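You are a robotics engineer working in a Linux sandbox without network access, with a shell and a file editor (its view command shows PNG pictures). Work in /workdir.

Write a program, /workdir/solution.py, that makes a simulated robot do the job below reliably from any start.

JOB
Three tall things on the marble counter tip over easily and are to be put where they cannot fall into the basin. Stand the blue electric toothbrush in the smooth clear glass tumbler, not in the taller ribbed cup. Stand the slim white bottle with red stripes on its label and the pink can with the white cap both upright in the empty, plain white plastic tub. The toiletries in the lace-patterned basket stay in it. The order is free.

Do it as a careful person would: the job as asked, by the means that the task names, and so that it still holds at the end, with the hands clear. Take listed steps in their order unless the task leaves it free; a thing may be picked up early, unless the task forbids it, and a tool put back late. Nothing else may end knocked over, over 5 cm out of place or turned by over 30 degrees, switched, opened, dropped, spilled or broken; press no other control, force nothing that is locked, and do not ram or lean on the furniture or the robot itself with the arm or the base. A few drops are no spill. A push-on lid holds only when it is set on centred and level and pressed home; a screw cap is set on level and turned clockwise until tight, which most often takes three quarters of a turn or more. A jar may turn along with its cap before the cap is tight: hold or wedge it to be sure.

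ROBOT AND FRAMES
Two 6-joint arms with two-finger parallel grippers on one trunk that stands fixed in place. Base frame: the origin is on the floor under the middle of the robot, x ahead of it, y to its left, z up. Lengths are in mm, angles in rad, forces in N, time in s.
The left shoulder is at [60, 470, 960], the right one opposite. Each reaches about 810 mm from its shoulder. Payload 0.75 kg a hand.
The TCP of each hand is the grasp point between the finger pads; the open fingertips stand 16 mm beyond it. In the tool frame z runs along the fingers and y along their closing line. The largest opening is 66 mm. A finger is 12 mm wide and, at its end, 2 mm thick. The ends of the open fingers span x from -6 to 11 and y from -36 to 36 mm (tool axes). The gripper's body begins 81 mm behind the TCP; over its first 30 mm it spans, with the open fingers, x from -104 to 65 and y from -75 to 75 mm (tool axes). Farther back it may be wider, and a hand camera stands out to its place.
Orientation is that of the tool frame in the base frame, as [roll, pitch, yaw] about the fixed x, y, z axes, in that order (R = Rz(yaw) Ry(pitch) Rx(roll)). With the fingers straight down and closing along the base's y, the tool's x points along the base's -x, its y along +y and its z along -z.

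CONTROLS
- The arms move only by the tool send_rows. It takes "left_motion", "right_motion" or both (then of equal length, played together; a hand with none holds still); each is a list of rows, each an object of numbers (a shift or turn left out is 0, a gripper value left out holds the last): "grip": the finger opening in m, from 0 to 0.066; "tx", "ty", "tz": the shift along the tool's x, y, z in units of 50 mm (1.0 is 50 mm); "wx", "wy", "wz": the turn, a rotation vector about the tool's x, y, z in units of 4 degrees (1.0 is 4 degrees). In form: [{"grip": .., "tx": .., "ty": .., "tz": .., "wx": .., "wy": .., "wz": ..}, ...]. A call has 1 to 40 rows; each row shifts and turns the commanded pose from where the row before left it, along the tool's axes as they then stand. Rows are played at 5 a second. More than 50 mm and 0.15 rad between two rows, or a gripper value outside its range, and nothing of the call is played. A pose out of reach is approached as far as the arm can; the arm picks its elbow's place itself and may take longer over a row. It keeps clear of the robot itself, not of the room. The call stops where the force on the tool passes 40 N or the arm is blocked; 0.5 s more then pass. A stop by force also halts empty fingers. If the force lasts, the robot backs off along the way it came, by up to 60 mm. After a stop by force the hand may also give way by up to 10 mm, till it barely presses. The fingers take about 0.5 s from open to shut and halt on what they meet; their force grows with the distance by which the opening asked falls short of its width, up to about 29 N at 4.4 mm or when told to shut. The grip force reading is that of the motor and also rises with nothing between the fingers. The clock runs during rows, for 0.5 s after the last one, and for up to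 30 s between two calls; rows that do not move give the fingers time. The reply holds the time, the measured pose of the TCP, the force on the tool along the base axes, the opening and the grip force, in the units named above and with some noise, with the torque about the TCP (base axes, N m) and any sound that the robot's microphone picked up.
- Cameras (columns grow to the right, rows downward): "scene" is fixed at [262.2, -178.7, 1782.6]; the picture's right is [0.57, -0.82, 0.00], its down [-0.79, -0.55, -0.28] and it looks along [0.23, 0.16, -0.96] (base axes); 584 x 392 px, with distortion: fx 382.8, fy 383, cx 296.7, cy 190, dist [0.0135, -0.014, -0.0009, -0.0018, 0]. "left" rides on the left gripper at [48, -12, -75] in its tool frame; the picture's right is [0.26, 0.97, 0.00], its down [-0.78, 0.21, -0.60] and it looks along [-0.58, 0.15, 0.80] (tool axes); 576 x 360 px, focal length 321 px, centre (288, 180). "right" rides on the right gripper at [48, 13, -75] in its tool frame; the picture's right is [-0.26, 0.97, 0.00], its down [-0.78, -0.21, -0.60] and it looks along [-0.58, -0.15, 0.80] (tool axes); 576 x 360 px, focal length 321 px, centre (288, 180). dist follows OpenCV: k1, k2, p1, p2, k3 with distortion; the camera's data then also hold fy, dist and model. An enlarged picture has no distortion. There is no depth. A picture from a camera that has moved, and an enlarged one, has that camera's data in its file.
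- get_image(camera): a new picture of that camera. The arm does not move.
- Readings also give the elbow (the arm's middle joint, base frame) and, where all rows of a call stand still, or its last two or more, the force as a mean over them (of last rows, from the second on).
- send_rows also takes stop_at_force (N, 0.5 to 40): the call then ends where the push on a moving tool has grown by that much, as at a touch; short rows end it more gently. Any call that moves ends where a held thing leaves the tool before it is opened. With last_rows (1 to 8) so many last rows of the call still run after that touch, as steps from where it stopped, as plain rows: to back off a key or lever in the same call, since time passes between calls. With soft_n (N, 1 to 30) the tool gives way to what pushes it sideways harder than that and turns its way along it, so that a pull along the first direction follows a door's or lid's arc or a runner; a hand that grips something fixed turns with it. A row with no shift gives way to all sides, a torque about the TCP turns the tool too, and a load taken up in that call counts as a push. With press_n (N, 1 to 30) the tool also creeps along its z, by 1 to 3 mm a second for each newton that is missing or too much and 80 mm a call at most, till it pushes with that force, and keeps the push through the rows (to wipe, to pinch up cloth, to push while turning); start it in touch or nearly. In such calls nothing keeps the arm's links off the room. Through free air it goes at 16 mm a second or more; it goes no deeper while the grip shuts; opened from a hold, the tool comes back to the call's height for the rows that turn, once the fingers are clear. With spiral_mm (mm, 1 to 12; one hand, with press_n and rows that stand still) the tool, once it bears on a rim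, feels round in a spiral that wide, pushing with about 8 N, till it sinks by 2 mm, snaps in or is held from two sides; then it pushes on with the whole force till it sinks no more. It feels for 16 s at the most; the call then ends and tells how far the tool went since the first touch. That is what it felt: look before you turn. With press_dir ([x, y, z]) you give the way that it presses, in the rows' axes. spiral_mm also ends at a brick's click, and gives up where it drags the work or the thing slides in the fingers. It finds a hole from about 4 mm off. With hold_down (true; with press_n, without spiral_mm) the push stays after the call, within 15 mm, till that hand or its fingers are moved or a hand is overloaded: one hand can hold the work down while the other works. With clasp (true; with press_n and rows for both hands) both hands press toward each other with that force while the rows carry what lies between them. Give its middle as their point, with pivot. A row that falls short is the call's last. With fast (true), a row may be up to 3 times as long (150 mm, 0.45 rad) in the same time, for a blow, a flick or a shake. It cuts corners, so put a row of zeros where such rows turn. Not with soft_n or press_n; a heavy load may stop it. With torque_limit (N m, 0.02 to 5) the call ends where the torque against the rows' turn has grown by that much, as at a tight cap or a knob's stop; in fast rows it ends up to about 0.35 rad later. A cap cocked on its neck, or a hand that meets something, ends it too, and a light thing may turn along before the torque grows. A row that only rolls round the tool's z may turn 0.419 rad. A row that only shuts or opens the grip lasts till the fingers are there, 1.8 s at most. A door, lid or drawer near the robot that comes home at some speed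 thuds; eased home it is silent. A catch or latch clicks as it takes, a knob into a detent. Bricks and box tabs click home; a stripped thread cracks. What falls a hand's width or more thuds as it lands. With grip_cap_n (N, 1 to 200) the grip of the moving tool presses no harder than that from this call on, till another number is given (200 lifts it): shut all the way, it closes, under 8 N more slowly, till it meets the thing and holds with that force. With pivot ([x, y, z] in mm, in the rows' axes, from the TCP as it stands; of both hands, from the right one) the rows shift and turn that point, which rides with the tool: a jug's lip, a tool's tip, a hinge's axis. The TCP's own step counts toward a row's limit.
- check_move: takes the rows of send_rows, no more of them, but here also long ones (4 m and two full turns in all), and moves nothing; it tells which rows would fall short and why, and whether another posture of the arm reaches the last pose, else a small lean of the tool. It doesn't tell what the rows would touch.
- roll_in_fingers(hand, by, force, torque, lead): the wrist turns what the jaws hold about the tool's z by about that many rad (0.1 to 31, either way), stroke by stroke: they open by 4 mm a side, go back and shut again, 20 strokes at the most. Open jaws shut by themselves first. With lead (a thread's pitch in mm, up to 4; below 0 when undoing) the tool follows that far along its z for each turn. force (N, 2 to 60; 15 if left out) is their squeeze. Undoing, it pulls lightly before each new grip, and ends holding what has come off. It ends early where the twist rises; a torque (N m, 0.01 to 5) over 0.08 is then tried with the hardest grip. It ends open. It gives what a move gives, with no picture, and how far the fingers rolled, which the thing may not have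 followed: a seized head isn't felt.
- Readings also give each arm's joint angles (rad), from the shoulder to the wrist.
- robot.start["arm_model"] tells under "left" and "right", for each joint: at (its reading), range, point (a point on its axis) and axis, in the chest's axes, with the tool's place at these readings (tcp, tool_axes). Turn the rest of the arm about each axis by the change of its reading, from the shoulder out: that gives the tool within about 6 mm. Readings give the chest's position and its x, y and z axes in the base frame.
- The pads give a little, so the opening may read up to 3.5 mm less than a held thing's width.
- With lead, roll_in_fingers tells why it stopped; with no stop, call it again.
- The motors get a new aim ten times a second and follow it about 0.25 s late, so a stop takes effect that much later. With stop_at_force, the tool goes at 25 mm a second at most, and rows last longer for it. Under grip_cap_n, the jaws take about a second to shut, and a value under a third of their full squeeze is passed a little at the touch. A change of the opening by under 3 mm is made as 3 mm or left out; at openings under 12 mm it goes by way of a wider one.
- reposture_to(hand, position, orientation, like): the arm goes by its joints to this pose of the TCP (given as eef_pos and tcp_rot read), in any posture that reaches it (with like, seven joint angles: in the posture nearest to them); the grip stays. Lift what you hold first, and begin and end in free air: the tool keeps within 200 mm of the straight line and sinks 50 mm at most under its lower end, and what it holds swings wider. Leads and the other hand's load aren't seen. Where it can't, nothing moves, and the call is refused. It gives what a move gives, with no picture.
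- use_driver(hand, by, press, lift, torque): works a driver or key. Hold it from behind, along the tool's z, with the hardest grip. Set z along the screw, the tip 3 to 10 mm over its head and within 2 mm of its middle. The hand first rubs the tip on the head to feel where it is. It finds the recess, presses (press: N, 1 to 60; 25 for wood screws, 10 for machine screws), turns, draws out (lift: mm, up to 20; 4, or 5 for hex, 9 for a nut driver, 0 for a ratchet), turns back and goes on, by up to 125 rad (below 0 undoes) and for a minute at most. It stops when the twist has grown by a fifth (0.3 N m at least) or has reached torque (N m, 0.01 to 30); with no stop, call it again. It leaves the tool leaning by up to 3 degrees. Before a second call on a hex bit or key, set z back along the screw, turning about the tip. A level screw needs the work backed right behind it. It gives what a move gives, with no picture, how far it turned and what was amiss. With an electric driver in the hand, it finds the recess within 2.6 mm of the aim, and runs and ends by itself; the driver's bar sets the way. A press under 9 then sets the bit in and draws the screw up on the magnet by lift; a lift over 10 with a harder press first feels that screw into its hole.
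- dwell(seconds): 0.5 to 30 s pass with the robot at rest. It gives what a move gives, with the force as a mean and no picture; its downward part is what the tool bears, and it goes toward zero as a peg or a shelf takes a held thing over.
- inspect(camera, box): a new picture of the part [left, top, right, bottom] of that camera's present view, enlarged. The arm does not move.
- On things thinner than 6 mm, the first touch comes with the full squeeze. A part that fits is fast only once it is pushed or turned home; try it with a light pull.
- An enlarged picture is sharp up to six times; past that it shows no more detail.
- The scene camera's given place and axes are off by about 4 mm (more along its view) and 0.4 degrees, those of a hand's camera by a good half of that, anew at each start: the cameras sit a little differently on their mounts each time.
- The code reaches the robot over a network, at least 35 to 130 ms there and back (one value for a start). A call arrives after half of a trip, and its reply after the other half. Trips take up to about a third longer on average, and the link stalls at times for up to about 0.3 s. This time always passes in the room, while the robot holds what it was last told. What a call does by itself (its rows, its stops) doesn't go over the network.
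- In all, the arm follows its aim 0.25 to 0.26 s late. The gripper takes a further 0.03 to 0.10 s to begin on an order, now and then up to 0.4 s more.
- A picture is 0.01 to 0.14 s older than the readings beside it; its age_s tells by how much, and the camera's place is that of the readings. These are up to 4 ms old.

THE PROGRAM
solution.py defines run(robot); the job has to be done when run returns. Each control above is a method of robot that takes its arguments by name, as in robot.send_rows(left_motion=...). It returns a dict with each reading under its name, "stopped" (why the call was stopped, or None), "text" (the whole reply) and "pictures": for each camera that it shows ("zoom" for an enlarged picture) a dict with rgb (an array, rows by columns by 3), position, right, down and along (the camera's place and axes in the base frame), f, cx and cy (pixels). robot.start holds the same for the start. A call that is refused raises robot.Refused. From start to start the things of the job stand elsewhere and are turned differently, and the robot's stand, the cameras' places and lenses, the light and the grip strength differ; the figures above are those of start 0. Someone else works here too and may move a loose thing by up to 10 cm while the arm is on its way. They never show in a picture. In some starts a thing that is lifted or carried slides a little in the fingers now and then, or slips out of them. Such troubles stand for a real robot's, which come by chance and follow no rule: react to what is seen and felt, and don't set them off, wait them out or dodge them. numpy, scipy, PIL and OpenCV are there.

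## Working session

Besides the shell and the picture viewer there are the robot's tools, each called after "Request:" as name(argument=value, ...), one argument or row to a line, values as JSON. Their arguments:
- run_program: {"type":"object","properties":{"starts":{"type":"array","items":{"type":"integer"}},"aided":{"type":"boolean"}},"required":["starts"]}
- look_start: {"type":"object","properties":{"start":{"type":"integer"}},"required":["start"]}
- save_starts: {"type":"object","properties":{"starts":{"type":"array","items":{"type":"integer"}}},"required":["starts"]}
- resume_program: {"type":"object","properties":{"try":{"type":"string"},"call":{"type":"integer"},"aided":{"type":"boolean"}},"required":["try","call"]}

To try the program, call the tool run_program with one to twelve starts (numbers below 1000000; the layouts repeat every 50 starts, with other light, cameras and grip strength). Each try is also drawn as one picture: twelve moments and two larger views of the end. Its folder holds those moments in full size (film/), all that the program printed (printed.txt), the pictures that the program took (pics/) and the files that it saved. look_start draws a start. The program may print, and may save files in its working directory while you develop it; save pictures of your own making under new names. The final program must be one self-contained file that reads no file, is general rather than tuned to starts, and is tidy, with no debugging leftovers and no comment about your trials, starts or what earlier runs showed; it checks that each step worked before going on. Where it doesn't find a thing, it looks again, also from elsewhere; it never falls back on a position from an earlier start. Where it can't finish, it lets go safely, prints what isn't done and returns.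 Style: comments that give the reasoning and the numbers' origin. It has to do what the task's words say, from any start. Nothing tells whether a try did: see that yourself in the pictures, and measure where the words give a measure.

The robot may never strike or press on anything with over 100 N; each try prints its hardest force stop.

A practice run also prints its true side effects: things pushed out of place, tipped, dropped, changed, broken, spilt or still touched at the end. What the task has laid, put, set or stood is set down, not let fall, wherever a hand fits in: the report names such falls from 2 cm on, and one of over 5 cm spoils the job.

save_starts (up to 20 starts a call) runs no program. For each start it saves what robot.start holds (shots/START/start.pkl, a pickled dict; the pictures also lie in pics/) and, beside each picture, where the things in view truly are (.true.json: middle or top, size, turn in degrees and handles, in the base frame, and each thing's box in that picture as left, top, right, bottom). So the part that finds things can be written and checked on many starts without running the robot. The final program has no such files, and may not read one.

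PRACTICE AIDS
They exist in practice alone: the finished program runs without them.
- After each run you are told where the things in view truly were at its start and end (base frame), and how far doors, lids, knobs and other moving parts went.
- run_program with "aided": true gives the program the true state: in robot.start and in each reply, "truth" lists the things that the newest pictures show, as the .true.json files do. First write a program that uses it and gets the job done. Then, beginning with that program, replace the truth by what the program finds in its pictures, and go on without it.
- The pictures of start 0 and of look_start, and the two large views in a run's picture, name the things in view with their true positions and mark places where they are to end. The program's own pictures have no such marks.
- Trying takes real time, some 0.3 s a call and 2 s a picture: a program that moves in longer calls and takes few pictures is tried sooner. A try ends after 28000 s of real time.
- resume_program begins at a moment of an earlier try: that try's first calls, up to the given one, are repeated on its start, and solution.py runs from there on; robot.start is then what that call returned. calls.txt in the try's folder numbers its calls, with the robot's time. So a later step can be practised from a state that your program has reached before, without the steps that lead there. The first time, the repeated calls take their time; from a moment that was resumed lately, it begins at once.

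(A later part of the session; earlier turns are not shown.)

```bash
cd /workdir; ls; ls src dev runs; wc -l src/*.py dev/*.py
```

```text
dev
pics
runs
shots
solution.py
src
start0
dev:
aided1.py
geo.py
lib.py
logs.py
m0.png
m1.png
m2.png
m3.png
montage.py
o.png
tplan.py
truth.py

runs:
003_start0
004_start22
005_start0
006_start0
007_start1
007_start10
007_start15
007_start18
007_start2
007_start3
007_start4
007_start5
007_start6
007_start7
007_start8
007_start9

src:
a_head.py
b_world.py
c_arm.py
d_plan.py
e_drive.py
f_cam.py
   31 src/a_head.py
  114 src/b_world.py
  160 src/c_arm.py
  125 src/d_plan.py
   80 src/e_drive.py
   50 src/f_cam.py
   85 dev/aided1.py
   31 dev/geo.py
    3 dev/lib.py
   12 dev/logs.py
   15 dev/montage.py
   27 dev/tplan.py
   17 dev/truth.py
  750 total
```

```bash
cd /workdir; cat src/a_head.py src/b_world.py src/c_arm.py
```

```text
"""Stand the toothbrush in the tumbler, and the bottle and the can in the tub.

Lengths are in mm, angles in rad, all in the robot's base frame.
"""
import itertools
from dataclasses import dataclass, replace

import cv2
import numpy as np
from scipy.spatial.transform import Rotation

UP = np.array([0.0, 0.0, 1.0])
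COUNTER = 895.0  # height of the marble top


class Trouble(Exception):
    """A step did not work; the caller looks again and decides how to go on."""


def unit(v):
    return v / np.linalg.norm(v, axis=-1, keepdims=True)


def heading(angle):
    return np.stack([np.cos(angle), np.sin(angle), np.zeros_like(angle)], -1)


def wrap(angle):
    return (angle + np.pi) % (2 * np.pi) - np.pi


# ---------------------------------------------------------------------------
# The things and the room. All sizes were measured in enlarged pictures.
# ---------------------------------------------------------------------------

# Outlines of the three tall things, as (height over the foot, radius).
PROFILE = {
    "brush": np.array([(0, 14), (4, 15), (110, 15), (126, 12.5), (147, 7.5), (148, 5.5),
                       (200, 3.2), (215, 4.5)]),
    "bottle": np.array([(0, 20), (3, 22), (98, 22), (104, 20.5), (115, 13.5), (117, 13),
                        (142, 12)]),
    "can": np.array([(0, 22), (2, 23), (130, 23), (134, 22.5), (173, 22), (178, 20),
                     (180, 17)]),
}
# Each is held high up, so that it hangs plumb and the hand stays over the rims:
# the brush by its neck (far from its button at 90), the others by their caps.
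GRIP_HEIGHT = {"brush": 162.0, "bottle": 130.0, "can": 150.0}
HOME = {"brush": "glass", "bottle": "tub", "can": "tub"}
FLOOR = {"glass": 12.0, "tub": 4.0}  # inner floor over the counter
RIM = {"glass": 92.0, "tub": 78.0}
GLASS_RADIUS = 38.5  # middle of the tumbler's rim
TUB_HALF = np.array([60.5, 78.0])  # outer edge of the tub's lip
TUB_CORNER = 14.0
TUB_FLOOR_HALF = np.array([47.0, 64.5])


def radius_at(name, height):
    return np.interp(height, *PROFILE[name].T)


def length_of(name):
    return PROFILE[name][-1, 0]


@dataclass
class Thing:
    """A loose thing: the middle of its foot, its axis and (the tub) its turn."""
    name: str
    foot: np.ndarray
    axis: np.ndarray
    yaw: float = 0.0

    def at(self, height):
        return self.foot + np.multiply.outer(height, self.axis)


def prism(x, y, top, half=(0, 0), yaw=0.0, radius=0.0, wall=0.0):
    """An upright solid: a rectangle grown by radius; with wall, only its shell."""
    return (x, y, COUNTER + top, half[0], half[1], yaw, radius, wall)


def fixtures(shift):
    """What stands fixed round the work, given the room's shift against the robot."""
    solids = np.array([
        prism(1330, 0, 2000, half=(500, 2000)),  # back wall with the mirror's frame
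        prism(838, 825, 2000, half=(500, 500)),  # door post
        prism(930, 813, 2000, half=(500, 500)),  # tiled side wall
        prism(750, 142, 128, half=(55, 130), yaw=-0.12, radius=16),  # basket
        prism(768, 125, 215, half=(5, 95), yaw=-0.12, radius=28),  # its back row
        prism(712, 64, 237, half=(28, 0), yaw=0.79, radius=14),  # gel tube in it
        prism(714, 143, 177, radius=19),  # deodorant in it
        prism(719, 208, 143, half=(0, 30), yaw=-0.09, radius=10),  # floss card in it
        prism(804, -105, 56, radius=31),  # wax tin
        prism(794, -188, 125, radius=43),  # ribbed cup
        prism(752, -490, 85, half=(0, 105), radius=42),  # taps
        prism(640, -493, 300, half=(120, 0), radius=16),  # spout
    ])
    solids[:, :2] += shift
    return solids


def solids_of(thing):
    """Prisms that enclose a loose thing."""
    x, y, z = thing.foot
    if thing.name == "glass":
        return [prism(x, y, RIM["glass"], radius=GLASS_RADIUS, wall=2)]
    if thing.name == "tub":
        return [prism(x, y, RIM["tub"], TUB_HALF - TUB_CORNER, thing.yaw, TUB_CORNER - 4, wall=4)]
    # (from, to, radius): the brush's button and head stand out to 23 and 20.
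    parts = {"brush": [(0, 100, 23), (100, 140, 15), (140, 195, 8), (195, 215, 20)],
             "bottle": [(0, 108, 22), (108, 142, 13)],
             "can": [(0, 180, 23)]}[thing.name]
    lean = np.hypot(*thing.axis[:2])
    yaw = np.arctan2(thing.axis[1], thing.axis[0])
    solids = []
    for low, high, radius in parts:
        x, y, _ = thing.at((low + high) / 2)
        top = max(thing.at(low)[2], thing.at(high)[2]) + radius * lean - COUNTER
        solids.append(prism(x, y, top, ((high - low) / 2 * lean, 0), yaw, radius))
    return solids


def gather(room, things, without=()):
    loose = [s for t in things.values() if t.name not in without for s in solids_of(t)]
    return np.vstack([room] + loose)


def gap_to(solids, centres, radii):
    """Least gap between spheres (..., k, 3) and the solids or the counter."""
    c = centres.astype(np.float32)
    gap = c[..., 2] - np.float32(COUNTER)
    for x, y, top, hx, hy, yaw, radius, wall in solids.astype(np.float32):
        dx, dy = c[..., 0] - x, c[..., 1] - y
        u = np.abs(dx * np.cos(yaw) + dy * np.sin(yaw)) - hx
        v = np.abs(dy * np.cos(yaw) - dx * np.sin(yaw)) - hy
        side = np.sqrt(np.maximum(u, 0) ** 2 + np.maximum(v, 0) ** 2) - radius
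        side += np.minimum(np.maximum(u, v), 0)
        if wall:
            side = np.abs(side) - wall
        over = c[..., 2] - top
        outside = np.sqrt(np.maximum(side, 0) ** 2 + np.maximum(over, 0) ** 2)
        gap = np.minimum(gap, outside + np.minimum(np.maximum(side, over), 0))
    return (gap - radii).min(-1)


# ---------------------------------------------------------------------------
# The arms. A pose is (x, y, z, yaw, pitch, roll): the fingers point along the
# compass bearing yaw, pitch below level, and close level when roll is 0.
# ---------------------------------------------------------------------------

UPPER_ARM, FOREARM, HAND = 305.9, 300.0, 199.7  # from robot.start["arm_model"]
SHOULDER = {"left": np.array([60.0, 470.0, 960.0]), "right": np.array([60.0, -470.0, 960.0])}
SIDE = {"left": 1, "right": -1}
OPEN = 66.0
# Over the robot's own table, where an arm hides nothing of the counter.
PARK = {side: np.array([125.0, 190.0 * s, 1130.0, -0.9 * s, 1.3, 0.0]) for side, s in SIDE.items()}

# Spheres (x, y, z, radius) in tool axes. A finger's y counts from its inner face.
FINGER = np.array([(2, 2, 12, 5), (-2, 4, 0, 5), (6, 4, 0, 5), (-6, 7, -15, 7), (10, 7, -15, 7),
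                   (-9, 11, -32, 9), (13, 11, -32, 9), (-10, 14, -55, 14), (14, 14, -55, 14)])
PALM = np.array([(x, y, -93, 19) for x in (-10, 12) for y in (-58, -30, 0, 30, 58)]
                + [(0, 0, -125, 32), (0, 0, -160, 32), (0, 0, -200, 40),
                   (-45, 0, -125, 18), (-78, 0, -112, 33)])
# Spheres along the forearm, as (distance from the elbow, radius).
FOREARM_SPHERES = np.array([(0, 52), (50, 42), (100, 30), (140, 30), (180, 34), (215, 40),
                            (255, 44)])


def axes_of(pose):
    """The tool's axes as the columns of a matrix, for any stack of poses."""
    yaw, pitch, roll = pose[..., 3], pose[..., 4, None], pose[..., 5, None]
    ahead, across = heading(yaw), heading(yaw + np.pi / 2)
    z = ahead * np.cos(pitch) - UP * np.sin(pitch)
    under = -ahead * np.sin(pitch) - UP * np.cos(pitch)
    return np.stack([under * np.cos(roll) + across * np.sin(roll),
                     across * np.cos(roll) - under * np.sin(roll), z], -1)


def pose_of(position, axes, like):
    """The pose for a place and axes, with angles near to those of like."""
    z = axes[:, 2]
    # With the fingers nearly plumb, yaw and roll are one turn: the roll is kept.
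    y = axes[:, 1] * np.cos(like[5]) + axes[:, 0] * np.sin(like[5])
    yaw = np.arctan2(-y[0], y[1])
    if abs(z[2]) < 0.95:
        yaw += wrap(2 * (np.arctan2(z[1], z[0]) - yaw)) / 2
    pitch = np.arctan2(-z[2], z @ heading(yaw))
    across = heading(yaw + np.pi / 2)
    roll = np.arctan2(axes[:, 0] @ across, axes[:, 1] @ across)
    angles = like[3:] + wrap(np.array([yaw, pitch, roll]) - like[3:])
    return np.concatenate([position, angles])


def shifted(pose, shift):
    return pose + np.concatenate([shift, np.zeros_like(shift)], -1)


def posture(side, pose):
    """Elbow, wrist, the wrist's three angles and how far the joints are from trouble.

    That slack is in mm, an angle counting 100 mm a radian. Trouble is a joint's
    stop, a stretched arm, or a straight wrist, where its two roll axes line up.
    """
    axes = axes_of(pose)
    wrist = pose[..., :3] - HAND * axes[..., 2]
    out = wrist - SHOULDER[side]
    span = np.linalg.norm(out, axis=-1)
    bearing = np.arctan2(out[..., 1], out[..., 0])
    rise = np.arcsin(out[..., 2] / span) + np.arccos(np.clip(
        (UPPER_ARM ** 2 + span ** 2 - FOREARM ** 2) / (2 * UPPER_ARM * span), -1, 1))
    elbow = SHOULDER[side] + UPPER_ARM * (heading(bearing) * np.cos(rise)[..., None]
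                                          + UP * np.sin(rise)[..., None])
    z = unit(wrist - elbow)
    y = heading(bearing + np.pi / 2)
    m = np.stack([np.cross(y, z), y, z], -2) @ axes
    twist = np.arctan2(m[..., 1, 2], m[..., 0, 2])
    bend = np.arccos(np.clip(m[..., 2, 2], -1, 1))
    roll = np.arctan2(m[..., 2, 1], -m[..., 2, 0])
    slack = np.minimum.reduce([
        UPPER_ARM + FOREARM - 3 - span, span - 220, 100 * (2.2 - rise), 100 * (bend - 0.17),
        100 * (2.15 - bend), 100 * (2.8 - np.abs(twist)), 100 * (3.0 - np.abs(roll))])
    return elbow, wrist, np.stack([twist, bend, roll], -1), slack


def arm_spheres(side, pose, opening=OPEN, load=None):
    """Spheres that enclose the arm, its hand and what that holds; and the slack."""
    fingers = [(FINGER + [0, opening / 2, 0, 0]) * [1, s, 1, 1] for s in (1, -1)]
    camera = [(49, -13 * SIDE[side], -83, 17)]
    hand = np.vstack([PALM, camera] + fingers + ([] if load is None else [load]))
    elbow, wrist, _, slack = posture(side, pose)
    share = FOREARM_SPHERES[:, :1] / FOREARM
    centres = np.concatenate([
        elbow[..., None, :] * (1 - share) + wrist[..., None, :] * share,
        pose[..., None, :3] + hand[:, :3] @ np.swapaxes(axes_of(pose), -1, -2)], -2)
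    return centres, np.concatenate([FOREARM_SPHERES[:, 1], hand[:, 3]]), slack


def load_spheres(held):
    """Spheres round a thing whose foot and axis are given in tool axes."""
    heights = np.arange(18.0, length_of(held.name), 20.0)
    return np.column_stack([held.at(heights), np.maximum(radius_at(held.name, heights), 12) + 2])


def clearance(side, pose, solids, opening=OPEN, load=None):
    centres, radii, slack = arm_spheres(side, pose, opening, load)
    return gap_to(solids, centres, radii), slack


def risk(gap, slack):
    """Cost of a pose. The arm is some 5 to 10 mm off its plan, which sets the scale."""
    soft = np.exp(-np.maximum(gap, 0) / 8) + 0.3 * np.exp(-np.maximum(slack, 0) / 8)
    return soft + np.maximum(-gap, 0) / 4 + 3 * (slack < 0) + np.maximum(-slack, 0) / 4


def path_steps(path):
    """Length of each step of a path; a turn counts as the way the wrist goes round."""
    step = np.diff(path, axis=-2)
    return np.sqrt((step[..., :3] ** 2).sum(-1) + ((HAND * step[..., 3:]) ** 2).sum(-1))


def route(side, start, goal, solids, opening=OPEN, load=None, tilt=True):
    """A smooth path from start to goal that keeps well clear, and its least gap.

    It is a Bezier curve whose three inner points are found by the cross-entropy
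    method. Without tilt, pitch and roll go evenly, so that a load stays upright.
    """
    rng = np.random.default_rng(0)

    def curves(inner, count):
        t = np.linspace(0, 1, count)[:, None]
        k = np.arange(5)
        weights = np.array([1, 4, 6, 4, 1]) * t ** k * (1 - t) ** (4 - k)
        ends = np.ones(inner.shape[:-2] + (1, 1))
        return weights @ np.concatenate([ends * start, inner, ends * goal], -2)

    def cost(paths):
        steps = path_steps(paths)
        danger = risk(*clearance(side, paths, solids, opening, load))[..., 1:]
        spin = np.abs(np.diff(posture(side, paths)[2], axis=-2)).max(-1)
        return ((steps + 5) * (0.02 + danger)).sum(-1) + (2 * spin + 10 * spin ** 2).sum(-1)

    line = np.linspace(start, goal, 5)[1:4]
    free = np.array([1, 1, 1, 1, tilt, 0]) * min(1.0, 0.3 + path_steps(np.array([start, goal]))[0] / 300)
    best = None
    for lift, width in ((50, 1.0), (150, 1.6), (0, 2.2)):
        mean = shifted(line, np.tile(lift * UP, (3, 1)))
        spread = width * np.array([70, 70, 70, 0.35, 0.3, 0]) * free * np.ones((3, 1))
        elite = np.array([line, mean])
        for _ in range(9):
            tries = np.concatenate([elite, mean + spread * rng.standard_normal((70, 3, 6))])
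            elite = tries[np.argsort(cost(curves(tries, 26)))[:10]]
            mean, spread = elite.mean(0), 0.4 * spread + 0.6 * elite.std(0)
        path = curves(elite[0], 120)
        gap, slack = clearance(side, path, solids, opening, load)
        spin = np.abs(np.diff(posture(side, path)[2], axis=0)).max()
        # The ends are given, so the way between them need be no better than they are.
        sound = slack.min() >= min(0, slack[0], slack[-1]) - 0.5 and spin < 0.5
        least = gap.min() if sound else -np.inf
        if best is None or least > best[1]:
            best = path, least
        if least >= min(20, gap[0] - 3, gap[-1] - 3):
            break
    return best
```

```bash
cd /workdir; cat src/d_plan.py src/e_drive.py src/f_cam.py
```

```text
# ---------------------------------------------------------------------------
# Choosing the order, the arm and the hand's bearing. No thing is in reach from
# straight above, so each is taken on a slant and set down at that same pitch.
# ---------------------------------------------------------------------------

STAND_OFF = 75.0  # from here the hand comes straight in; the tips are then clear of the can
HOVER = 22.0  # a carried foot waits this high over a rim
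LIFT = 25.0  # a thing rises straight by this much before it is carried off
PITCHES = np.radians(np.arange(12, 61, 6))
BEARINGS = np.radians(np.arange(-90, 121, 7.5))


@dataclass
class Job:
    """One thing's move: the arm, and the hand's poses at the take and the set-down."""
    name: str
    side: str
    take: np.ndarray
    put: np.ndarray
    cost: float


def way_in(pose):
    """Direction of the last approach. At half the pitch, the camera sees the thing well."""
    pitch = pose[..., 4, None] / 2
    return heading(pose[..., 3]) * np.cos(pitch) - UP * np.sin(pitch)


def backed_off(pose, distance):
    return shifted(pose, -distance * way_in(pose))


def release_width(name):
    """Wide enough to leave the thing with 9 mm a side, no wider: its neighbour is near."""
    return OPEN if name == "brush" else min(OPEN, 2 * radius_at(name, GRIP_HEIGHT[name]) + 32)


def pose_costs(side, point, solids, rise, opening):
    """Cost, for every pitch and bearing, of coming in to a point and rising from it."""
    pitch, bearing = np.meshgrid(PITCHES, -SIDE[side] * BEARINGS, indexing="ij")
    poses = np.zeros(pitch.shape + (6,))
    poses[..., :3], poses[..., 3], poses[..., 4] = point, bearing, pitch
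    stages = np.stack([poses, backed_off(poses, STAND_OFF / 3), backed_off(poses, STAND_OFF * 2 / 3),
                       backed_off(poses, STAND_OFF), poses + [0, 0, rise / 2, 0, 0, 0],
                       poses + [0, 0, rise, 0, 0, 0]], -2)
    reachable = posture(side, stages)[3].min(-1) > 0
    cost = np.full(pitch.shape, np.inf)
    if reachable.any():
        danger = risk(*clearance(side, stages[reachable], solids, opening))
        cost[reachable] = danger.max(-1) + danger.mean(-1)
    return poses, cost


def put_costs(side, name, spot, solids):
    home = HOME[name]
    return pose_costs(side, spot + GRIP_HEIGHT[name] * UP, solids,
                      RIM[home] - FLOOR[home] + HOVER, release_width(name))


def jobs_for(name, spot, room, things):
    """The best way, for each arm and pitch, to bring a thing to a spot; cheapest first."""
    solids = gather(room, things, without=[name])
    jobs = []
    for side in SIDE:
        takes, take_cost = pose_costs(side, things[name].at(GRIP_HEIGHT[name]), solids, LIFT, OPEN)
        if np.isinf(take_cost).all():
            continue
        puts, put_cost = put_costs(side, name, spot, solids)
        # The arm's errors cancel best when the wrist stands alike at both ends.
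        change = posture(side, takes)[2][:, :, None] - posture(side, puts)[2][:, None]
        total = take_cost[:, :, None] + put_cost[:, None] + 0.03 * (change ** 2).sum(-1)
        total += 0.1 * (PITCHES[:, None, None] - 0.7) ** 2  # the camera sees most at 40 degrees
        for k, table in enumerate(total):
            i, j = np.unravel_index(table.argmin(), table.shape)
            if np.isfinite(table[i, j]):
                jobs.append(Job(name, side, takes[k, i], puts[k, j], table[i, j]))
    return sorted(jobs, key=lambda job: job.cost)


def in_tub_axes(tub, point):
    offset = point - tub.foot
    return np.stack([offset @ heading(tub.yaw), offset @ heading(tub.yaw + np.pi / 2)], -1)


def is_in(thing, vessel):
    if vessel.name == "glass":
        return np.hypot(*(thing.foot - vessel.foot)[:2]) < GLASS_RADIUS - 8
    return bool((np.abs(in_tub_axes(vessel, thing.foot)) < TUB_FLOOR_HALF - 5).all())


def spots_for(name, things):
    """Where a thing's foot may be set down."""
    vessel = things[HOME[name]]
    floor = vessel.foot + FLOOR[vessel.name] * UP
    if vessel.name == "glass":
        return [floor]
    axes = np.array([heading(vessel.yaw), heading(vessel.yaw + np.pi / 2)])
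    mate = things.get("can" if name == "bottle" else "bottle")
    if mate is None or not is_in(mate, vessel):
        # Toward a corner, 12 mm from two walls, which leaves the second one the most room.
        return [floor + (TUB_FLOOR_HALF - 35) * (i, j) @ axes for i in (1, -1) for j in (1, -1)]
    grid = np.stack(np.meshgrid(np.arange(-24, 25.0), np.arange(-42, 43.0)), -1).reshape(-1, 2)
    to_wall = (TUB_FLOOR_HALF - np.abs(grid)).min(-1) - 23
    to_mate = np.linalg.norm(grid - in_tub_axes(vessel, mate.foot), axis=-1) - 45
    # The slanted wall guides a foot, while a touch may topple the mate: it gets 7 mm more.
    return [floor + grid[np.minimum(to_wall, to_mate - 7).argmax()] @ axes]


def plan(todo, room, things):
    """Tries every order and spot. Gives the first moves, those of the best plan first."""
    firsts = []
    for name in todo:
        rest = [other for other in todo if other != name]
        for spot in spots_for(name, things):
            jobs = jobs_for(name, spot, room, things)
            if not jobs:
                continue
            later = 0.0
            if rest:
                after = plan(rest, room, {**things, name: Thing(name, spot, UP)})
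                later = after[0].cost if after else 50.0
            firsts += [replace(job, cost=job.cost + later) for job in jobs[:4]]
    return sorted(firsts, key=lambda job: job.cost)


# ---------------------------------------------------------------------------
# Driving an arm
# ---------------------------------------------------------------------------

# Longest step of a row (five a second) in free air, with a load, and close to things.
FREE, CARRY, CLOSE = 36.0, 20.0, 9.0


class Arm:
    """One arm. Rows count from the commanded pose, so that is kept here as aim."""

    def __init__(self, robot, side):
        self.robot, self.side = robot, side
        self.pose = np.array([0, 0, 0, 0, np.pi / 2, 0.0])
        self.read(robot.start)
        self.aim = self.pose.copy()

    def read(self, reply):
        axes = Rotation.from_euler("xyz", reply[self.side + "_tcp_rot"]).as_matrix()
        self.pose = pose_of(np.array(reply[self.side + "_eef_pos"]), axes, self.pose)
        self.width = reply[self.side + "_grip_width"]
        self.force = np.array(reply[self.side + "_wrist_force"])

    def send(self, poses, grip=None, **options):
        """Plays the poses as rows. Gives why the call was cut short, or None."""
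        chain = np.vstack([self.aim, poses])
        axes = axes_of(chain)
        shifts = np.einsum("nji,nj->ni", axes[:-1], np.diff(chain[:, :3], axis=0)) / 50
        turns = Rotation.from_matrix(np.swapaxes(axes[:-1], 1, 2) @ axes[1:]).as_rotvec(True) / 4
        rows = [dict(zip(("tx", "ty", "tz", "wx", "wy", "wz"), map(float, row)))
                for row in np.hstack([shifts, turns])]
        if grip is not None:
            for row, width in zip(rows, np.broadcast_to(grip, len(rows))):
                row["grip"] = float(width) / 1000
        reply = self.robot.send_rows(**{self.side + "_motion": rows}, **options)
        self.pose = chain[-1]
        self.read(reply)
        cut = reply["stopped"] or ("out of reach" if "out of reach" in reply["text"] else None)
        # A call that is cut short leaves the command where the tool is.
        self.aim = self.pose.copy() if cut else chain[-1]
        return cut

    def follow(self, path, pace, **options):
        """Goes along a path that begins at aim, easing in and out of it."""
        spin = np.abs(wrap(np.diff(posture(self.side, path)[2], axis=0))).max(-1)
        turns = Rotation.from_matrix(axes_of(path))
        turn = (turns[:-1].inv() * turns[1:]).magnitude()
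        # At the free pace a row turns the tool by 0.13 rad at most (0.15 is the limit),
        # and a joint of the wrist by 0.17.
        steps = np.maximum.reduce([path_steps(path), 275 * turn, 210 * spin]) + 1e-6
        way = np.concatenate([[0], np.cumsum(steps)])
        pieces = int(way[-1] / pace / 34) + 1  # a call takes 40 rows
        count = int(way[-1] / pieces / pace) + 3
        speed = np.minimum(np.minimum(np.arange(count) + 1, count - np.arange(count)), 3)
        for piece in range(pieces):
            marks = (piece + np.cumsum(speed) / speed.sum()) * way[-1] / pieces
            cut = self.send(np.column_stack([np.interp(marks, way, c) for c in path.T]), **options)
            if cut:
                return cut
        return None

    def go(self, goal, pace=CLOSE, **options):
        """Moves the command straight to goal."""
        return self.follow(np.linspace(self.aim, goal, 12), pace, **options)

    def shift(self, by, pace=CLOSE, **options):
        return self.go(shifted(self.aim, by), pace, **options)

    def step_to(self, goal, pace=CLOSE, **options):
        """Moves by what is missing to goal.

        The soft joints rest up to 15 mm off the command, by much the same as long
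        as the way goes on alike; so a few steps one after another end within 2 mm.
        """
        return self.go(self.aim + goal - self.pose, pace, **options)

    def grip(self, width, rows=4, **options):
        self.send(np.tile(self.aim, (rows, 1)), grip=width, **options)


# ---------------------------------------------------------------------------
# Pictures
# ---------------------------------------------------------------------------

class View:
    """A picture with its camera: a pinhole, as enlarged and hand pictures are."""

    def __init__(self, picture):
        self.rgb = picture["rgb"]
        self.position = np.asarray(picture["position"], float)
        self.axes = np.array([picture["right"], picture["down"], picture["along"]], float)
        self.f = picture["f"]
        self.centre = np.array([picture["cx"], picture["cy"]]) - 0.5  # in array indices
        self.size = np.array(self.rgb.shape[1::-1])

    def project(self, points):
        local = (points - self.position) @ self.axes.T
        return local[..., :2] / np.maximum(local[..., 2:], 1.0) * self.f + self.centre


def corners(low, high):
    return np.array(list(itertools.product(*zip(low, high))))


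def enlarge(robot, low, high, tiles=1):
    """The scene camera's view of a box, pieced together from tiles x tiles enlargements."""
    whole = View(robot.start["pictures"]["scene"])
    pixels = whole.project(corners(low, high))
    first = np.clip(pixels.min(0), 0, whole.size - 40)
    last = np.clip(pixels.max(0), first + 40, whole.size)
    step = (last - first) / tiles
    parts = []
    for cell in itertools.product(range(tiles), repeat=2):
        box = np.concatenate([np.maximum(first + step * cell - 3, 0),
                              np.minimum(first + step * cell + step + 3, whole.size)])
        parts.append(robot.inspect(camera="scene", box=[int(b) for b in box])["pictures"]["zoom"])
    if tiles == 1:
        return View(parts[0])
    f = min(part["f"] for part in parts)
    centre = (whole.centre - first) * f / whole.f
    size = tuple(int(n) for n in (last - first) * f / whole.f)
    rgb = np.zeros(size[::-1] + (3,), np.uint8)
    for part in map(View, parts):
        scale = f / part.f
        move = np.column_stack([scale * np.eye(2), centre - scale * part.centre])
        inside = cv2.warpAffine(np.full(part.rgb.shape[:2], 255, np.uint8), move, size) == 255
        rgb[inside] = cv2.warpAffine(part.rgb, move, size)[inside]
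    return View({**parts[0], "rgb": rgb, "f": f, "cx": centre[0] + 0.5, "cy": centre[1] + 0.5})
```

```bash
cd /workdir; cat dev/aided1.py dev/lib.py dev/logs.py dev/truth.py dev/geo.py dev/montage.py
```

```text
import pickle
NAMES={'electric toothbrush':'brush','colour developer bottle':'bottle','hair mousse can':'can','white plastic tub':'tub','tooth glass':'glass'}
class Rec:
    def __init__(s,r): s.r=r; s.start=r.start; s.Refused=r.Refused; s.T={}; s.log=[]; s.note(r.start)
    def note(s,rep):
        s.now={}
        for x in rep.get('truth') or []:
            if 'foot_top_z' in x: s.T[NAMES.get(x['name'],x['name'])]=x; s.now[NAMES.get(x['name'],x['name'])]=x
    def __getattr__(s,n):
        def f(**k):
            rep=getattr(s.r,n)(**k); s.note(rep)
            if rep.get('stopped'): print('   STOP',rep['stopped'])
            for l in rep['text'].split('\n'):
                if 'sound' in l or 'reach' in l or 'heard' in l: print('   TXT',l)
            return rep
        return f
def run(robot):
    robot=Rec(robot); log=[]
    arms={s:Arm(robot,s) for s in SIDE}
    def keep(tag,view,arm=None,name=None):
        log.append(dict(tag=tag,name=name,view=dict(view.__dict__),truth={k:dict(v) for k,v in robot.T.items()},now=list(robot.now),side=arm and arm.side,poses={s:a.pose.copy() for s,a in arms.items()},width=arm and arm.width))
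    def hand(tag,arm,name):
        keep(tag,View(robot.get_image(camera=arm.side)['pictures'][arm.side]),arm,name); show(tag,arm,name)
    def show(tag,arm,name):
        x=robot.now.get(name)
        print(f'  {tag:8s} pose {arm.pose[:3].round(1)} {np.degrees(arm.pose[3:]).round(1)} aim-pose {(arm.aim-arm.pose)[:3].round(1)} w {arm.width} F {arm.force}',x and (x['centre'],x['tilt'],x['foot_top_z']))
    def things():
        o={}
        for k in NAMES.values():
            x=robot.T[k]; o[k]=Thing(k,np.array([*x['centre'][:2],x['foot_top_z'][0]]),UP,np.radians(x['yaw']) if k=='tub' else 0.)
        return o
    def survey():
        keep('survey',enlarge(robot,[330,-420,895],[800,420,1115],2))
    for s,a in arms.items():
        up=a.aim.copy(); up[0]-=70; up[2]=max(up[2],1130); up[4]=1.4
        a.go(up,FREE); a.go(PARK[s],FREE)
    survey()
    for k in ('hair gel tube','hair wax tin','deodorant stick','lace pattern basket'):
        if k in robot.T: dy=robot.T[k]['centre'][1]-{'hair gel tube':64,'hair wax tin':-105,'deodorant stick':143,'lace pattern basket':142}[k]
    room=fixtures([0,dy]); todo=list(HOME)
    try:
      while todo:
        th=things(); j=plan(todo,room,th)[0]; a=arms[j.side]; n=j.name; h=HOME[n]
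        print(n,j.side,j.take[:3],np.degrees(j.take[3:]).round(),j.put[:3].round(1),np.degrees(j.put[3:]).round())
        pre=backed_off(j.take,STAND_OFF)
        a.follow(route(a.side,a.aim,pre,gather(room,th))[0],FREE)
        hand('pre',a,n); keep('pre_scene',enlarge(robot,[330,-350,895],[780,350,1115]),a,n)
        def moved(skip=None):
            t2=things(); m={k:(t2[k].foot-th[k].foot) for k in th if k!=skip and np.linalg.norm(t2[k].foot-th[k].foot)>8}
            if m: print('MOVED',m)
            return m
        if moved():
            a.follow(route(a.side,a.aim,PARK[a.side],gather(room,things()))[0],FREE); survey(); continue
        a.step_to(backed_off(j.take,42)); hand('mid',a,n)
        if moved():
            a.step_to(pre); a.follow(route(a.side,a.aim,PARK[a.side],gather(room,things()))[0],FREE); survey(); continue
        a.step_to(backed_off(j.take,16)); show('16',a,n); a.step_to(j.take); hand('at',a,n)
        if moved():
            a.step_to(pre); a.follow(route(a.side,a.aim,PARK[a.side],gather(room,things()))[0],FREE); survey(); continue
        a.grip(np.linspace(a.width,0,8),8); z0=a.pose[2]; show('shut',a,n)
        a.shift((LIFT+10)*UP); hand('lift',a,n); moved(n)
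        R=axes_of(j.take); held=Thing(n,R.T@(-GRIP_HEIGHT[n]*UP),R.T@UP); rise=RIM[h]-FLOOR[h]+HOVER
        j.put[2]=z0+FLOOR[h]
        hov=shifted(j.put,rise*UP)
        cut=a.follow(route(a.side,a.aim,hov,gather(room,th,[n]),a.width,load_spheres(held),False)[0],CARRY); show('arrive',a,n)
        hand('hover',a,n); keep('hover_scene',enlarge(robot,j.put[:3]-[130,130,170],j.put[:3]+[130,130,110]),a,n); show('hover',a,n)
        if cut or a.width<4:
            print('LOST',cut); a.grip(OPEN); a.follow(route(a.side,a.aim,PARK[a.side],gather(room,th,[n]))[0],FREE); survey(); print(robot.T[n])
            if robot.T[n]['tilt']>10: todo.remove(n)
            continue
        m=moved(n)
        if h in m:
            j.put[:2]+=m[h][:2]; a.step_to(shifted(j.put,rise*UP))
        for d in (rise-12,rise-45,22,9,2):
            a.step_to(shifted(j.put,d*UP)); show(f'd{d:.0f}',a,n)
        for i in range(2):
            a.shift(-4*UP); show('down',a,n)
        hand('down',a,n); moved(n)
        a.grip(np.linspace(a.width,release_width(n),4)); show('open',a,n)
        a.shift(-way_in(j.put)*STAND_OFF+8*UP); hand('back',a,n)
        todo.remove(n)
        a.follow(route(a.side,a.aim,PARK[a.side],gather(room,things()))[0],FREE,grip=OPEN); survey(); moved(n)
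    finally:
        pickle.dump(log,open('log.pkl','wb'))
        print('END',{k:(robot.T[k]['centre'],robot.T[k]['tilt']) for k in NAMES.values()})
import glob
def src(parts): return ''.join(open(f).read() for f in sorted(glob.glob('/workdir/src/[a-z]_*.py')) if f.split('/')[-1][0] in parts)
def loadlib(parts,g): exec(compile(src(parts),'lib','exec'),g)
from lib import *; loadlib('abcdef',globals())
import pickle,glob
from montage import mont
def mk(d):
    v=View.__new__(View); v.__dict__.update(d); return v
def loadlog(n): 
    L=pickle.load(open(glob.glob(f'/workdir/runs/{n:03d}_*/log.pkl')[0],'rb'))
    for e in L: e['view']=mk(e['view'])
    return L
def fitto(rgb,w,h,txt=''):
    k=min(w/rgb.shape[1],h/rgb.shape[0]); x=cv2.resize(rgb[:,:,::-1],None,fx=k,fy=k,interpolation=cv2.INTER_AREA if k<1 else cv2.INTER_CUBIC)
    im=np.zeros((h,w,3),np.uint8); im[:x.shape[0],:x.shape[1]]=x[:h,:w]; cv2.putText(im,txt,(3,15),0,0.5,(0,255,0),1); return im
import json,pickle,numpy as np
from montage import *
N={'electric toothbrush':'brush','colour developer bottle':'bottle','hair mousse can':'can','white plastic tub':'tub','tooth glass':'glass'}
def truth(s):
    o={}
    for c in ('scene','left','right'):
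        for x in json.load(open(f'/workdir/shots/{s}/pics/000_{c}.true.json'))['things']:
            if 'foot_top_z' in x: o[N.get(x['name'],x['name'])]=x
    return o
if __name__=='__main__':
    other={}
    for s in starts():
        t=truth(s); d=load(s)
        print(s,' '.join(f"{k}:{int(t[k]['centre'][0])},{int(t[k]['centre'][1])}" if k in t else f'{k}:?' for k in N.values()), 'tubyaw',t['tub']['yaw'],'gel',t.get('hair gel tube',{}).get('centre'), 'cam',d['pictures']['scene']['position'].round(),d['pictures']['scene']['f'],d['pictures']['scene']['rgb'].shape[:2])
        for k in t:
            if k not in N.values(): other.setdefault(k,[]).append((s,t[k]['centre'],t[k]['size']))
    for k,v in other.items(): print(k,v[:3])
import numpy as np,cv2
from truth import *
def proj(p,P):
    P=np.asarray(P,float); d=P-np.asarray(p['position'])
    x=d@np.asarray(p['right']);y=d@np.asarray(p['down']);z=d@np.asarray(p['along'])
    x=x/z;y=y/z
    if p.get('dist') is not None:
        k1,k2,p1,p2,k3=p['dist']; r=x*x+y*y; g=1+k1*r+k2*r*r+k3*r**3
        x,y=x*g+2*p1*x*y+p2*(r+2*x*x), y*g+p1*(r+2*y*y)+2*p2*x*y
    return np.stack([p['f']*x+p['cx'],p.get('fy',p['f'])*y+p['cy']],-1)
def ray(p,uv):
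    uv=np.asarray(uv,float)
    x=(uv[...,0]-p['cx'])/p['f']; y=(uv[...,1]-p['cy'])/p.get('fy',p['f'])
    if p.get('dist') is not None:
        x0,y0=x,y
        k1,k2,p1,p2,k3=p['dist']
        for i in range(8):
            r=x*x+y*y; g=1+k1*r+k2*r*r+k3*r**3
            x,y=(x0-2*p1*x*y-p2*(r+2*x*x))/g,(y0-p1*(r+2*y*y)-2*p2*x*y)/g
    d=x[...,None]*np.asarray(p['right'])+y[...,None]*np.asarray(p['down'])+np.asarray(p['along'])
    return d/np.linalg.norm(d,axis=-1,keepdims=True)
def ortho(p,z,x0,x1,y0,y1,s=1.0,dy=0):
    X,Y=np.meshgrid(np.arange(x1,x0,-s),np.arange(y1,y0,-s),indexing='ij')
    uv=proj(p,np.stack([X,Y+dy,np.full_like(X,z)],-1)).astype(np.float32)
    return cv2.remap(p['rgb'],uv[...,0],uv[...,1],cv2.INTER_CUBIC)
def ring(c,r,z,n=48):
    a=np.linspace(0,2*np.pi,n); return np.stack([c[0]+r*np.cos(a),c[1]+r*np.sin(a),np.full(n,z)],-1)
def draw(im,p,P,col=(0,255,0),k=1):
    P=np.asarray(P,float)
    if ((P-p['position'])@p['along']).min()<5: return
    cv2.polylines(im,[np.round(((proj(p,P)+0.5)*k-0.5)*8).astype(np.int32)],False,col,1,cv2.LINE_AA,3)
import pickle,numpy as np,cv2,sys,os
def load(s): return pickle.load(open(f'/workdir/shots/{s}/start.pkl','rb'))
def starts(): return sorted(int(s) for s in os.listdir('/workdir/shots') if os.path.exists(f'/workdir/shots/{s}/start.pkl'))
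def mont(ims,nc):
    ims=list(ims)
    while len(ims)%nc: ims.append(np.zeros_like(ims[0]))
    return np.vstack([np.hstack(ims[i:i+nc]) for i in range(0,len(ims),nc)])
if __name__=='__main__':
  S=starts()
  for k in range(4):
    ims=[]
    for s in S[k*9:k*9+9]:
        im=load(s)['pictures']['scene']['rgb'][:,:,::-1].copy()
        cv2.putText(im,str(s),(5,25),0,0.8,(0,255,0),2); ims.append(im)
    cv2.imwrite(f'dev/m{k}.png',mont(ims,3))
```

```bash
cd /workdir; grep -n -B6 -A8 "STOP\|LOST\|MOVED" runs/007_start6/printed.txt | cut -c1-230; echo ------; grep -n -B6 -A8 "STOP\|LOST\|MOVED" runs/007_start18/printed.txt | cut -c1-230; grep -c "MOVED\|LOST" runs/007*/printed.txt; ls runs/007_start6
```

```text
22-  pre      pose [ 622.1  -91.8 1055.5] [30.  24.9  0.1] aim-pose [-1.6 -0.9  5.1] w 65.9 F [6.7 5.1 2.9] ([684.0, -56.0, 985.0], 0, [895.0, 1075.0])
23-  mid      pose [ 645.7  -75.7 1060.4] [30.1 23.6 -0. ] aim-pose [ 1.1 -1.7 -1.6] w 65.9 F [-20.4 -14.4  -4.4] ([684.0, -56.0, 985.0], 0, [895.0, 1075.0])
24-  16       pose [ 670.5  -62.9 1048.6] [30.2 23.9  0. ] aim-pose [ 1.  -2.6 -1.8] w 65.9 F [-24.7 -17.8  -4.3] ([684.0, -56.0, 985.0], 0, [895.0, 1075.0])
25-  at       pose [ 684.4  -56.4 1044.2] [29.9 24.2  0.1] aim-pose [ 0.6 -2.2 -1. ] w 65.9 F [-27.5 -19.7  -5.9] ([684.0, -56.0, 985.0], 0, [895.0, 1075.0])
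26-  shut     pose [ 685.6  -57.1 1044.6] [29.4 23.9  0. ] aim-pose [-0.6 -1.5 -1.4] w 43.7 F [1.2 0.8 4.3] ([686.0, -59.0, 985.0], 1, [895.0, 1076.0])
27-  lift     pose [ 686.1  -56.8 1074. ] [29.4 24.4 -0.1] aim-pose [-1.1 -1.8  4.2] w 43.7 F [-27.9 -18.1  -8.7] ([686.0, -59.0, 1015.0], 1, [924.0, 1105.0])
28:   STOP stopped in row 4 (right hand): the force on the tool passed its limit at 40 N (the readings are from after the stop); the commanded pose is now the measured one
29-  arrive   pose [ 679.   -54.2 1049.8] [30.5 27.3 -0.2] aim-pose [0. 0. 0.] w 43.7 F [-29.7 -21.1 -10.3] ([677.0, -58.0, 991.0], 3, [899.0, 1082.0])
30-  hover    pose [ 679.   -54.2 1049.8] [30.5 27.3 -0.2] aim-pose [0. 0. 0.] w 43.7 F [-29.7 -21.1 -10.3] ([677.0, -58.0, 990.0], 3, [899.0, 1082.0])
31-  hover    pose [ 679.   -54.2 1049.8] [30.5 27.3 -0.2] aim-pose [0. 0. 0.] w 43.7 F [-29.7 -21.1 -10.3] ([677.0, -58.0, 990.0], 3, [899.0, 1082.0])
32:LOST stopped in row 4 (right hand): the force on the tool passed its limit at 40 N (the readings are from after the stop); the commanded pose is now the measured one
33-{'name': 'hair mousse can', 'centre': [671.0, -60.0, 985.0], 'size': [46.0, 45.0, 180.0], 'yaw': -80.0, 'tilt': 0, 'foot_top_z': [895.0, 1075.0]}
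34-can right [ 671.  -60. 1045.] [45. 24.  0.] [ 430.9   41.5 1049. ] [15. 24.  0.]
35-  pre      pose [ 620.7 -114.2 1072.2] [44.6 23.1 -0.3] aim-pose [ -1.6   2.3 -11.6] w 65.5 F [3.  0.5 6.8] ([671.0, -60.0, 985.0], 0, [895.0, 1075.0])
36-  mid      pose [ 641.1  -90.  1047. ] [45.  24.   0.2] aim-pose [-0.7  3.3 -4.9] w 65.5 F [-19.9 -10.2  -3. ] ([671.0, -60.0, 985.0], 0, [895.0, 1075.0])
37-  16       pose [ 660.4  -70.6 1048.3] [44.8 24.6 -0.1] aim-pose [-1.2  2.8 -4.8] w 65.5 F [-24.2 -13.6  -4.4] ([671.0, -60.0, 985.0], 0, [895.0, 1075.0])
38-  at       pose [ 671.3  -59.8 1045. ] [45.2 24.  -0.2] aim-pose [-1.5  2.6 -4.8] w 65.5 F [-26.3 -13.4  -4. ] ([671.0, -60.0, 985.0], 0, [895.0, 1075.0])
39-  shut     pose [ 671.2  -58.4 1046.7] [45.4 23.6  0. ] aim-pose [-1.4  1.2 -6.5] w 44.1 F [-16.3  -7.7   0.3] ([672.0, -62.0, 985.0], 1, [895.0, 1076.0])
40-  lift     pose [ 671.   -58.5 1079.5] [45.4 24.1  0.1] aim-pose [-1.2  1.3 -4.3] w 43.3 F [-28.4 -14.6  -1.8] ([672.0, -63.0, 986.0], 1, [895.0, 1076.0])
------
22-  pre      pose [ 668.4 -218.7 1061.5] [60.1 18.1 -0.3] aim-pose [ 0.6  2.5 -4.8] w 66.0 F [ 4.  -0.6  4.9] ([706.0, -152.0, 985.0], 0, [895.0, 1075.0])
23-  mid      pose [ 684.9 -187.5 1045.6] [60.  18.3  0.4] aim-pose [0.9 2.1 1.2] w 66.0 F [-23.8  -7.1  -1.1] ([706.0, -152.0, 985.0], 0, [895.0, 1075.0])
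24-  16       pose [ 698.9 -166.2 1047.2] [59.8 18.1  0.2] aim-pose [0.1 2.6 1.5] w 66.0 F [-26.6  -7.2  -3.2] ([706.0, -152.0, 985.0], 0, [895.0, 1075.0])
25-  at       pose [ 707.6 -152.1 1045.6] [59.8 18.  -0.3] aim-pose [-1.5  2.7  0.9] w 66.0 F [-29.7  -7.   -2.7] ([706.0, -152.0, 985.0], 0, [895.0, 1075.0])
26-  shut     pose [ 706.8 -151.  1045.3] [60.  17.9 -0.1] aim-pose [-0.7  1.6  1.2] w 43.7 F [-20.2  -5.7   0.2] ([708.0, -153.0, 985.0], 1, [895.0, 1076.0])
27-  lift     pose [ 708.2 -150.9 1076.3] [59.8 18.4 -0. ] aim-pose [-2.1  1.5  5.2] w 43.7 F [-28.7  -7.   -5.9] ([708.0, -153.0, 1016.0], 1, [926.0, 1107.0])
28:   STOP stopped in row 4 (right hand): the force on the tool passed its limit at 40 N (the readings are from after the stop); the commanded pose is now the measured one
29-  arrive   pose [ 705.6 -153.4 1054. ] [57.8 21.   2. ] aim-pose [0. 0. 0.] w 43.7 F [-32.   -7.8  -7.2] ([702.0, -157.0, 994.0], 4, [902.0, 1085.0])
30-  hover    pose [ 705.6 -153.4 1054. ] [57.8 21.   2. ] aim-pose [0. 0. 0.] w 43.7 F [-32.   -7.8  -7.2] ([702.0, -157.0, 994.0], 4, [902.0, 1085.0])
31-  hover    pose [ 705.6 -153.4 1054. ] [57.8 21.   2. ] aim-pose [0. 0. 0.] w 43.7 F [-32.   -7.8  -7.2] ([702.0, -157.0, 994.0], 4, [902.0, 1085.0])
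32:LOST stopped in row 4 (right hand): the force on the tool passed its limit at 40 N (the readings are from after the stop); the commanded pose is now the measured one
33-{'name': 'hair mousse can', 'centre': [692.0, -157.0, 985.0], 'size': [46.0, 45.0, 180.0], 'yaw': -80.0, 'tilt': 0, 'foot_top_z': [895.0, 1075.0]}
34-can right [ 692. -157. 1045.] [60. 18.  0.] [ 452.8 -121.7 1049. ] [60. 18.  0.]
35-  pre      pose [ 654.8 -225.4 1066.6] [59.8 17.1 -1. ] aim-pose [ 0.2  4.2 -9.9] w 65.8 F [ 3.  -0.5  5. ] ([692.0, -157.0, 985.0], 0, [895.0, 1075.0])
36-  mid      pose [ 670.6 -192.6 1046.8] [60.1 18.1  0.5] aim-pose [ 0.8  3.9 -5.1] w 65.8 F [-22.4  -5.   -2.7] ([692.0, -157.0, 985.0], 0, [895.0, 1075.0])
37-  16       pose [ 684.1 -169.6 1048.3] [60.2 18.1  0.3] aim-pose [ 0.8  2.8 -5.9] w 65.8 F [-23.8  -7.5  -1.6] ([692.0, -157.0, 985.0], 0, [895.0, 1075.0])
38-  at       pose [ 693.1 -157.4 1044.5] [59.7 18.1 -0.2] aim-pose [-0.3  3.2 -5.4] w 65.8 F [-25.6  -8.2  -2. ] ([692.0, -157.0, 985.0], 0, [895.0, 1075.0])
39-  shut     pose [ 694.9 -156.2 1044.9] [59.6 18.1 -0.2] aim-pose [-2.1  2.  -5.8] w 43.0 F [-6.4 -2.5  2.2] ([694.0, -159.0, 986.0], 2, [895.0, 1077.0])
40-  lift     pose [ 694.6 -156.9 1069.6] [59.5 18.9  0.2] aim-pose [-1.8  2.7  4.5] w 43.0 F [-24.4  -5.9  -7.2] ([694.0, -160.0, 1010.0], 2, [919.0, 1102.0])
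runs/007_start1/printed.txt:0
runs/007_start10/printed.txt:0
runs/007_start15/printed.txt:0
runs/007_start18/printed.txt:1
runs/007_start2/printed.txt:0
runs/007_start3/printed.txt:0
runs/007_start4/printed.txt:0
runs/007_start5/printed.txt:0
runs/007_start6/printed.txt:1
runs/007_start7/printed.txt:0
runs/007_start8/printed.txt:0
runs/007_start9/printed.txt:0
calls.txt
film
film.png
log.pkl
pics
printed.txt
solution.py
```

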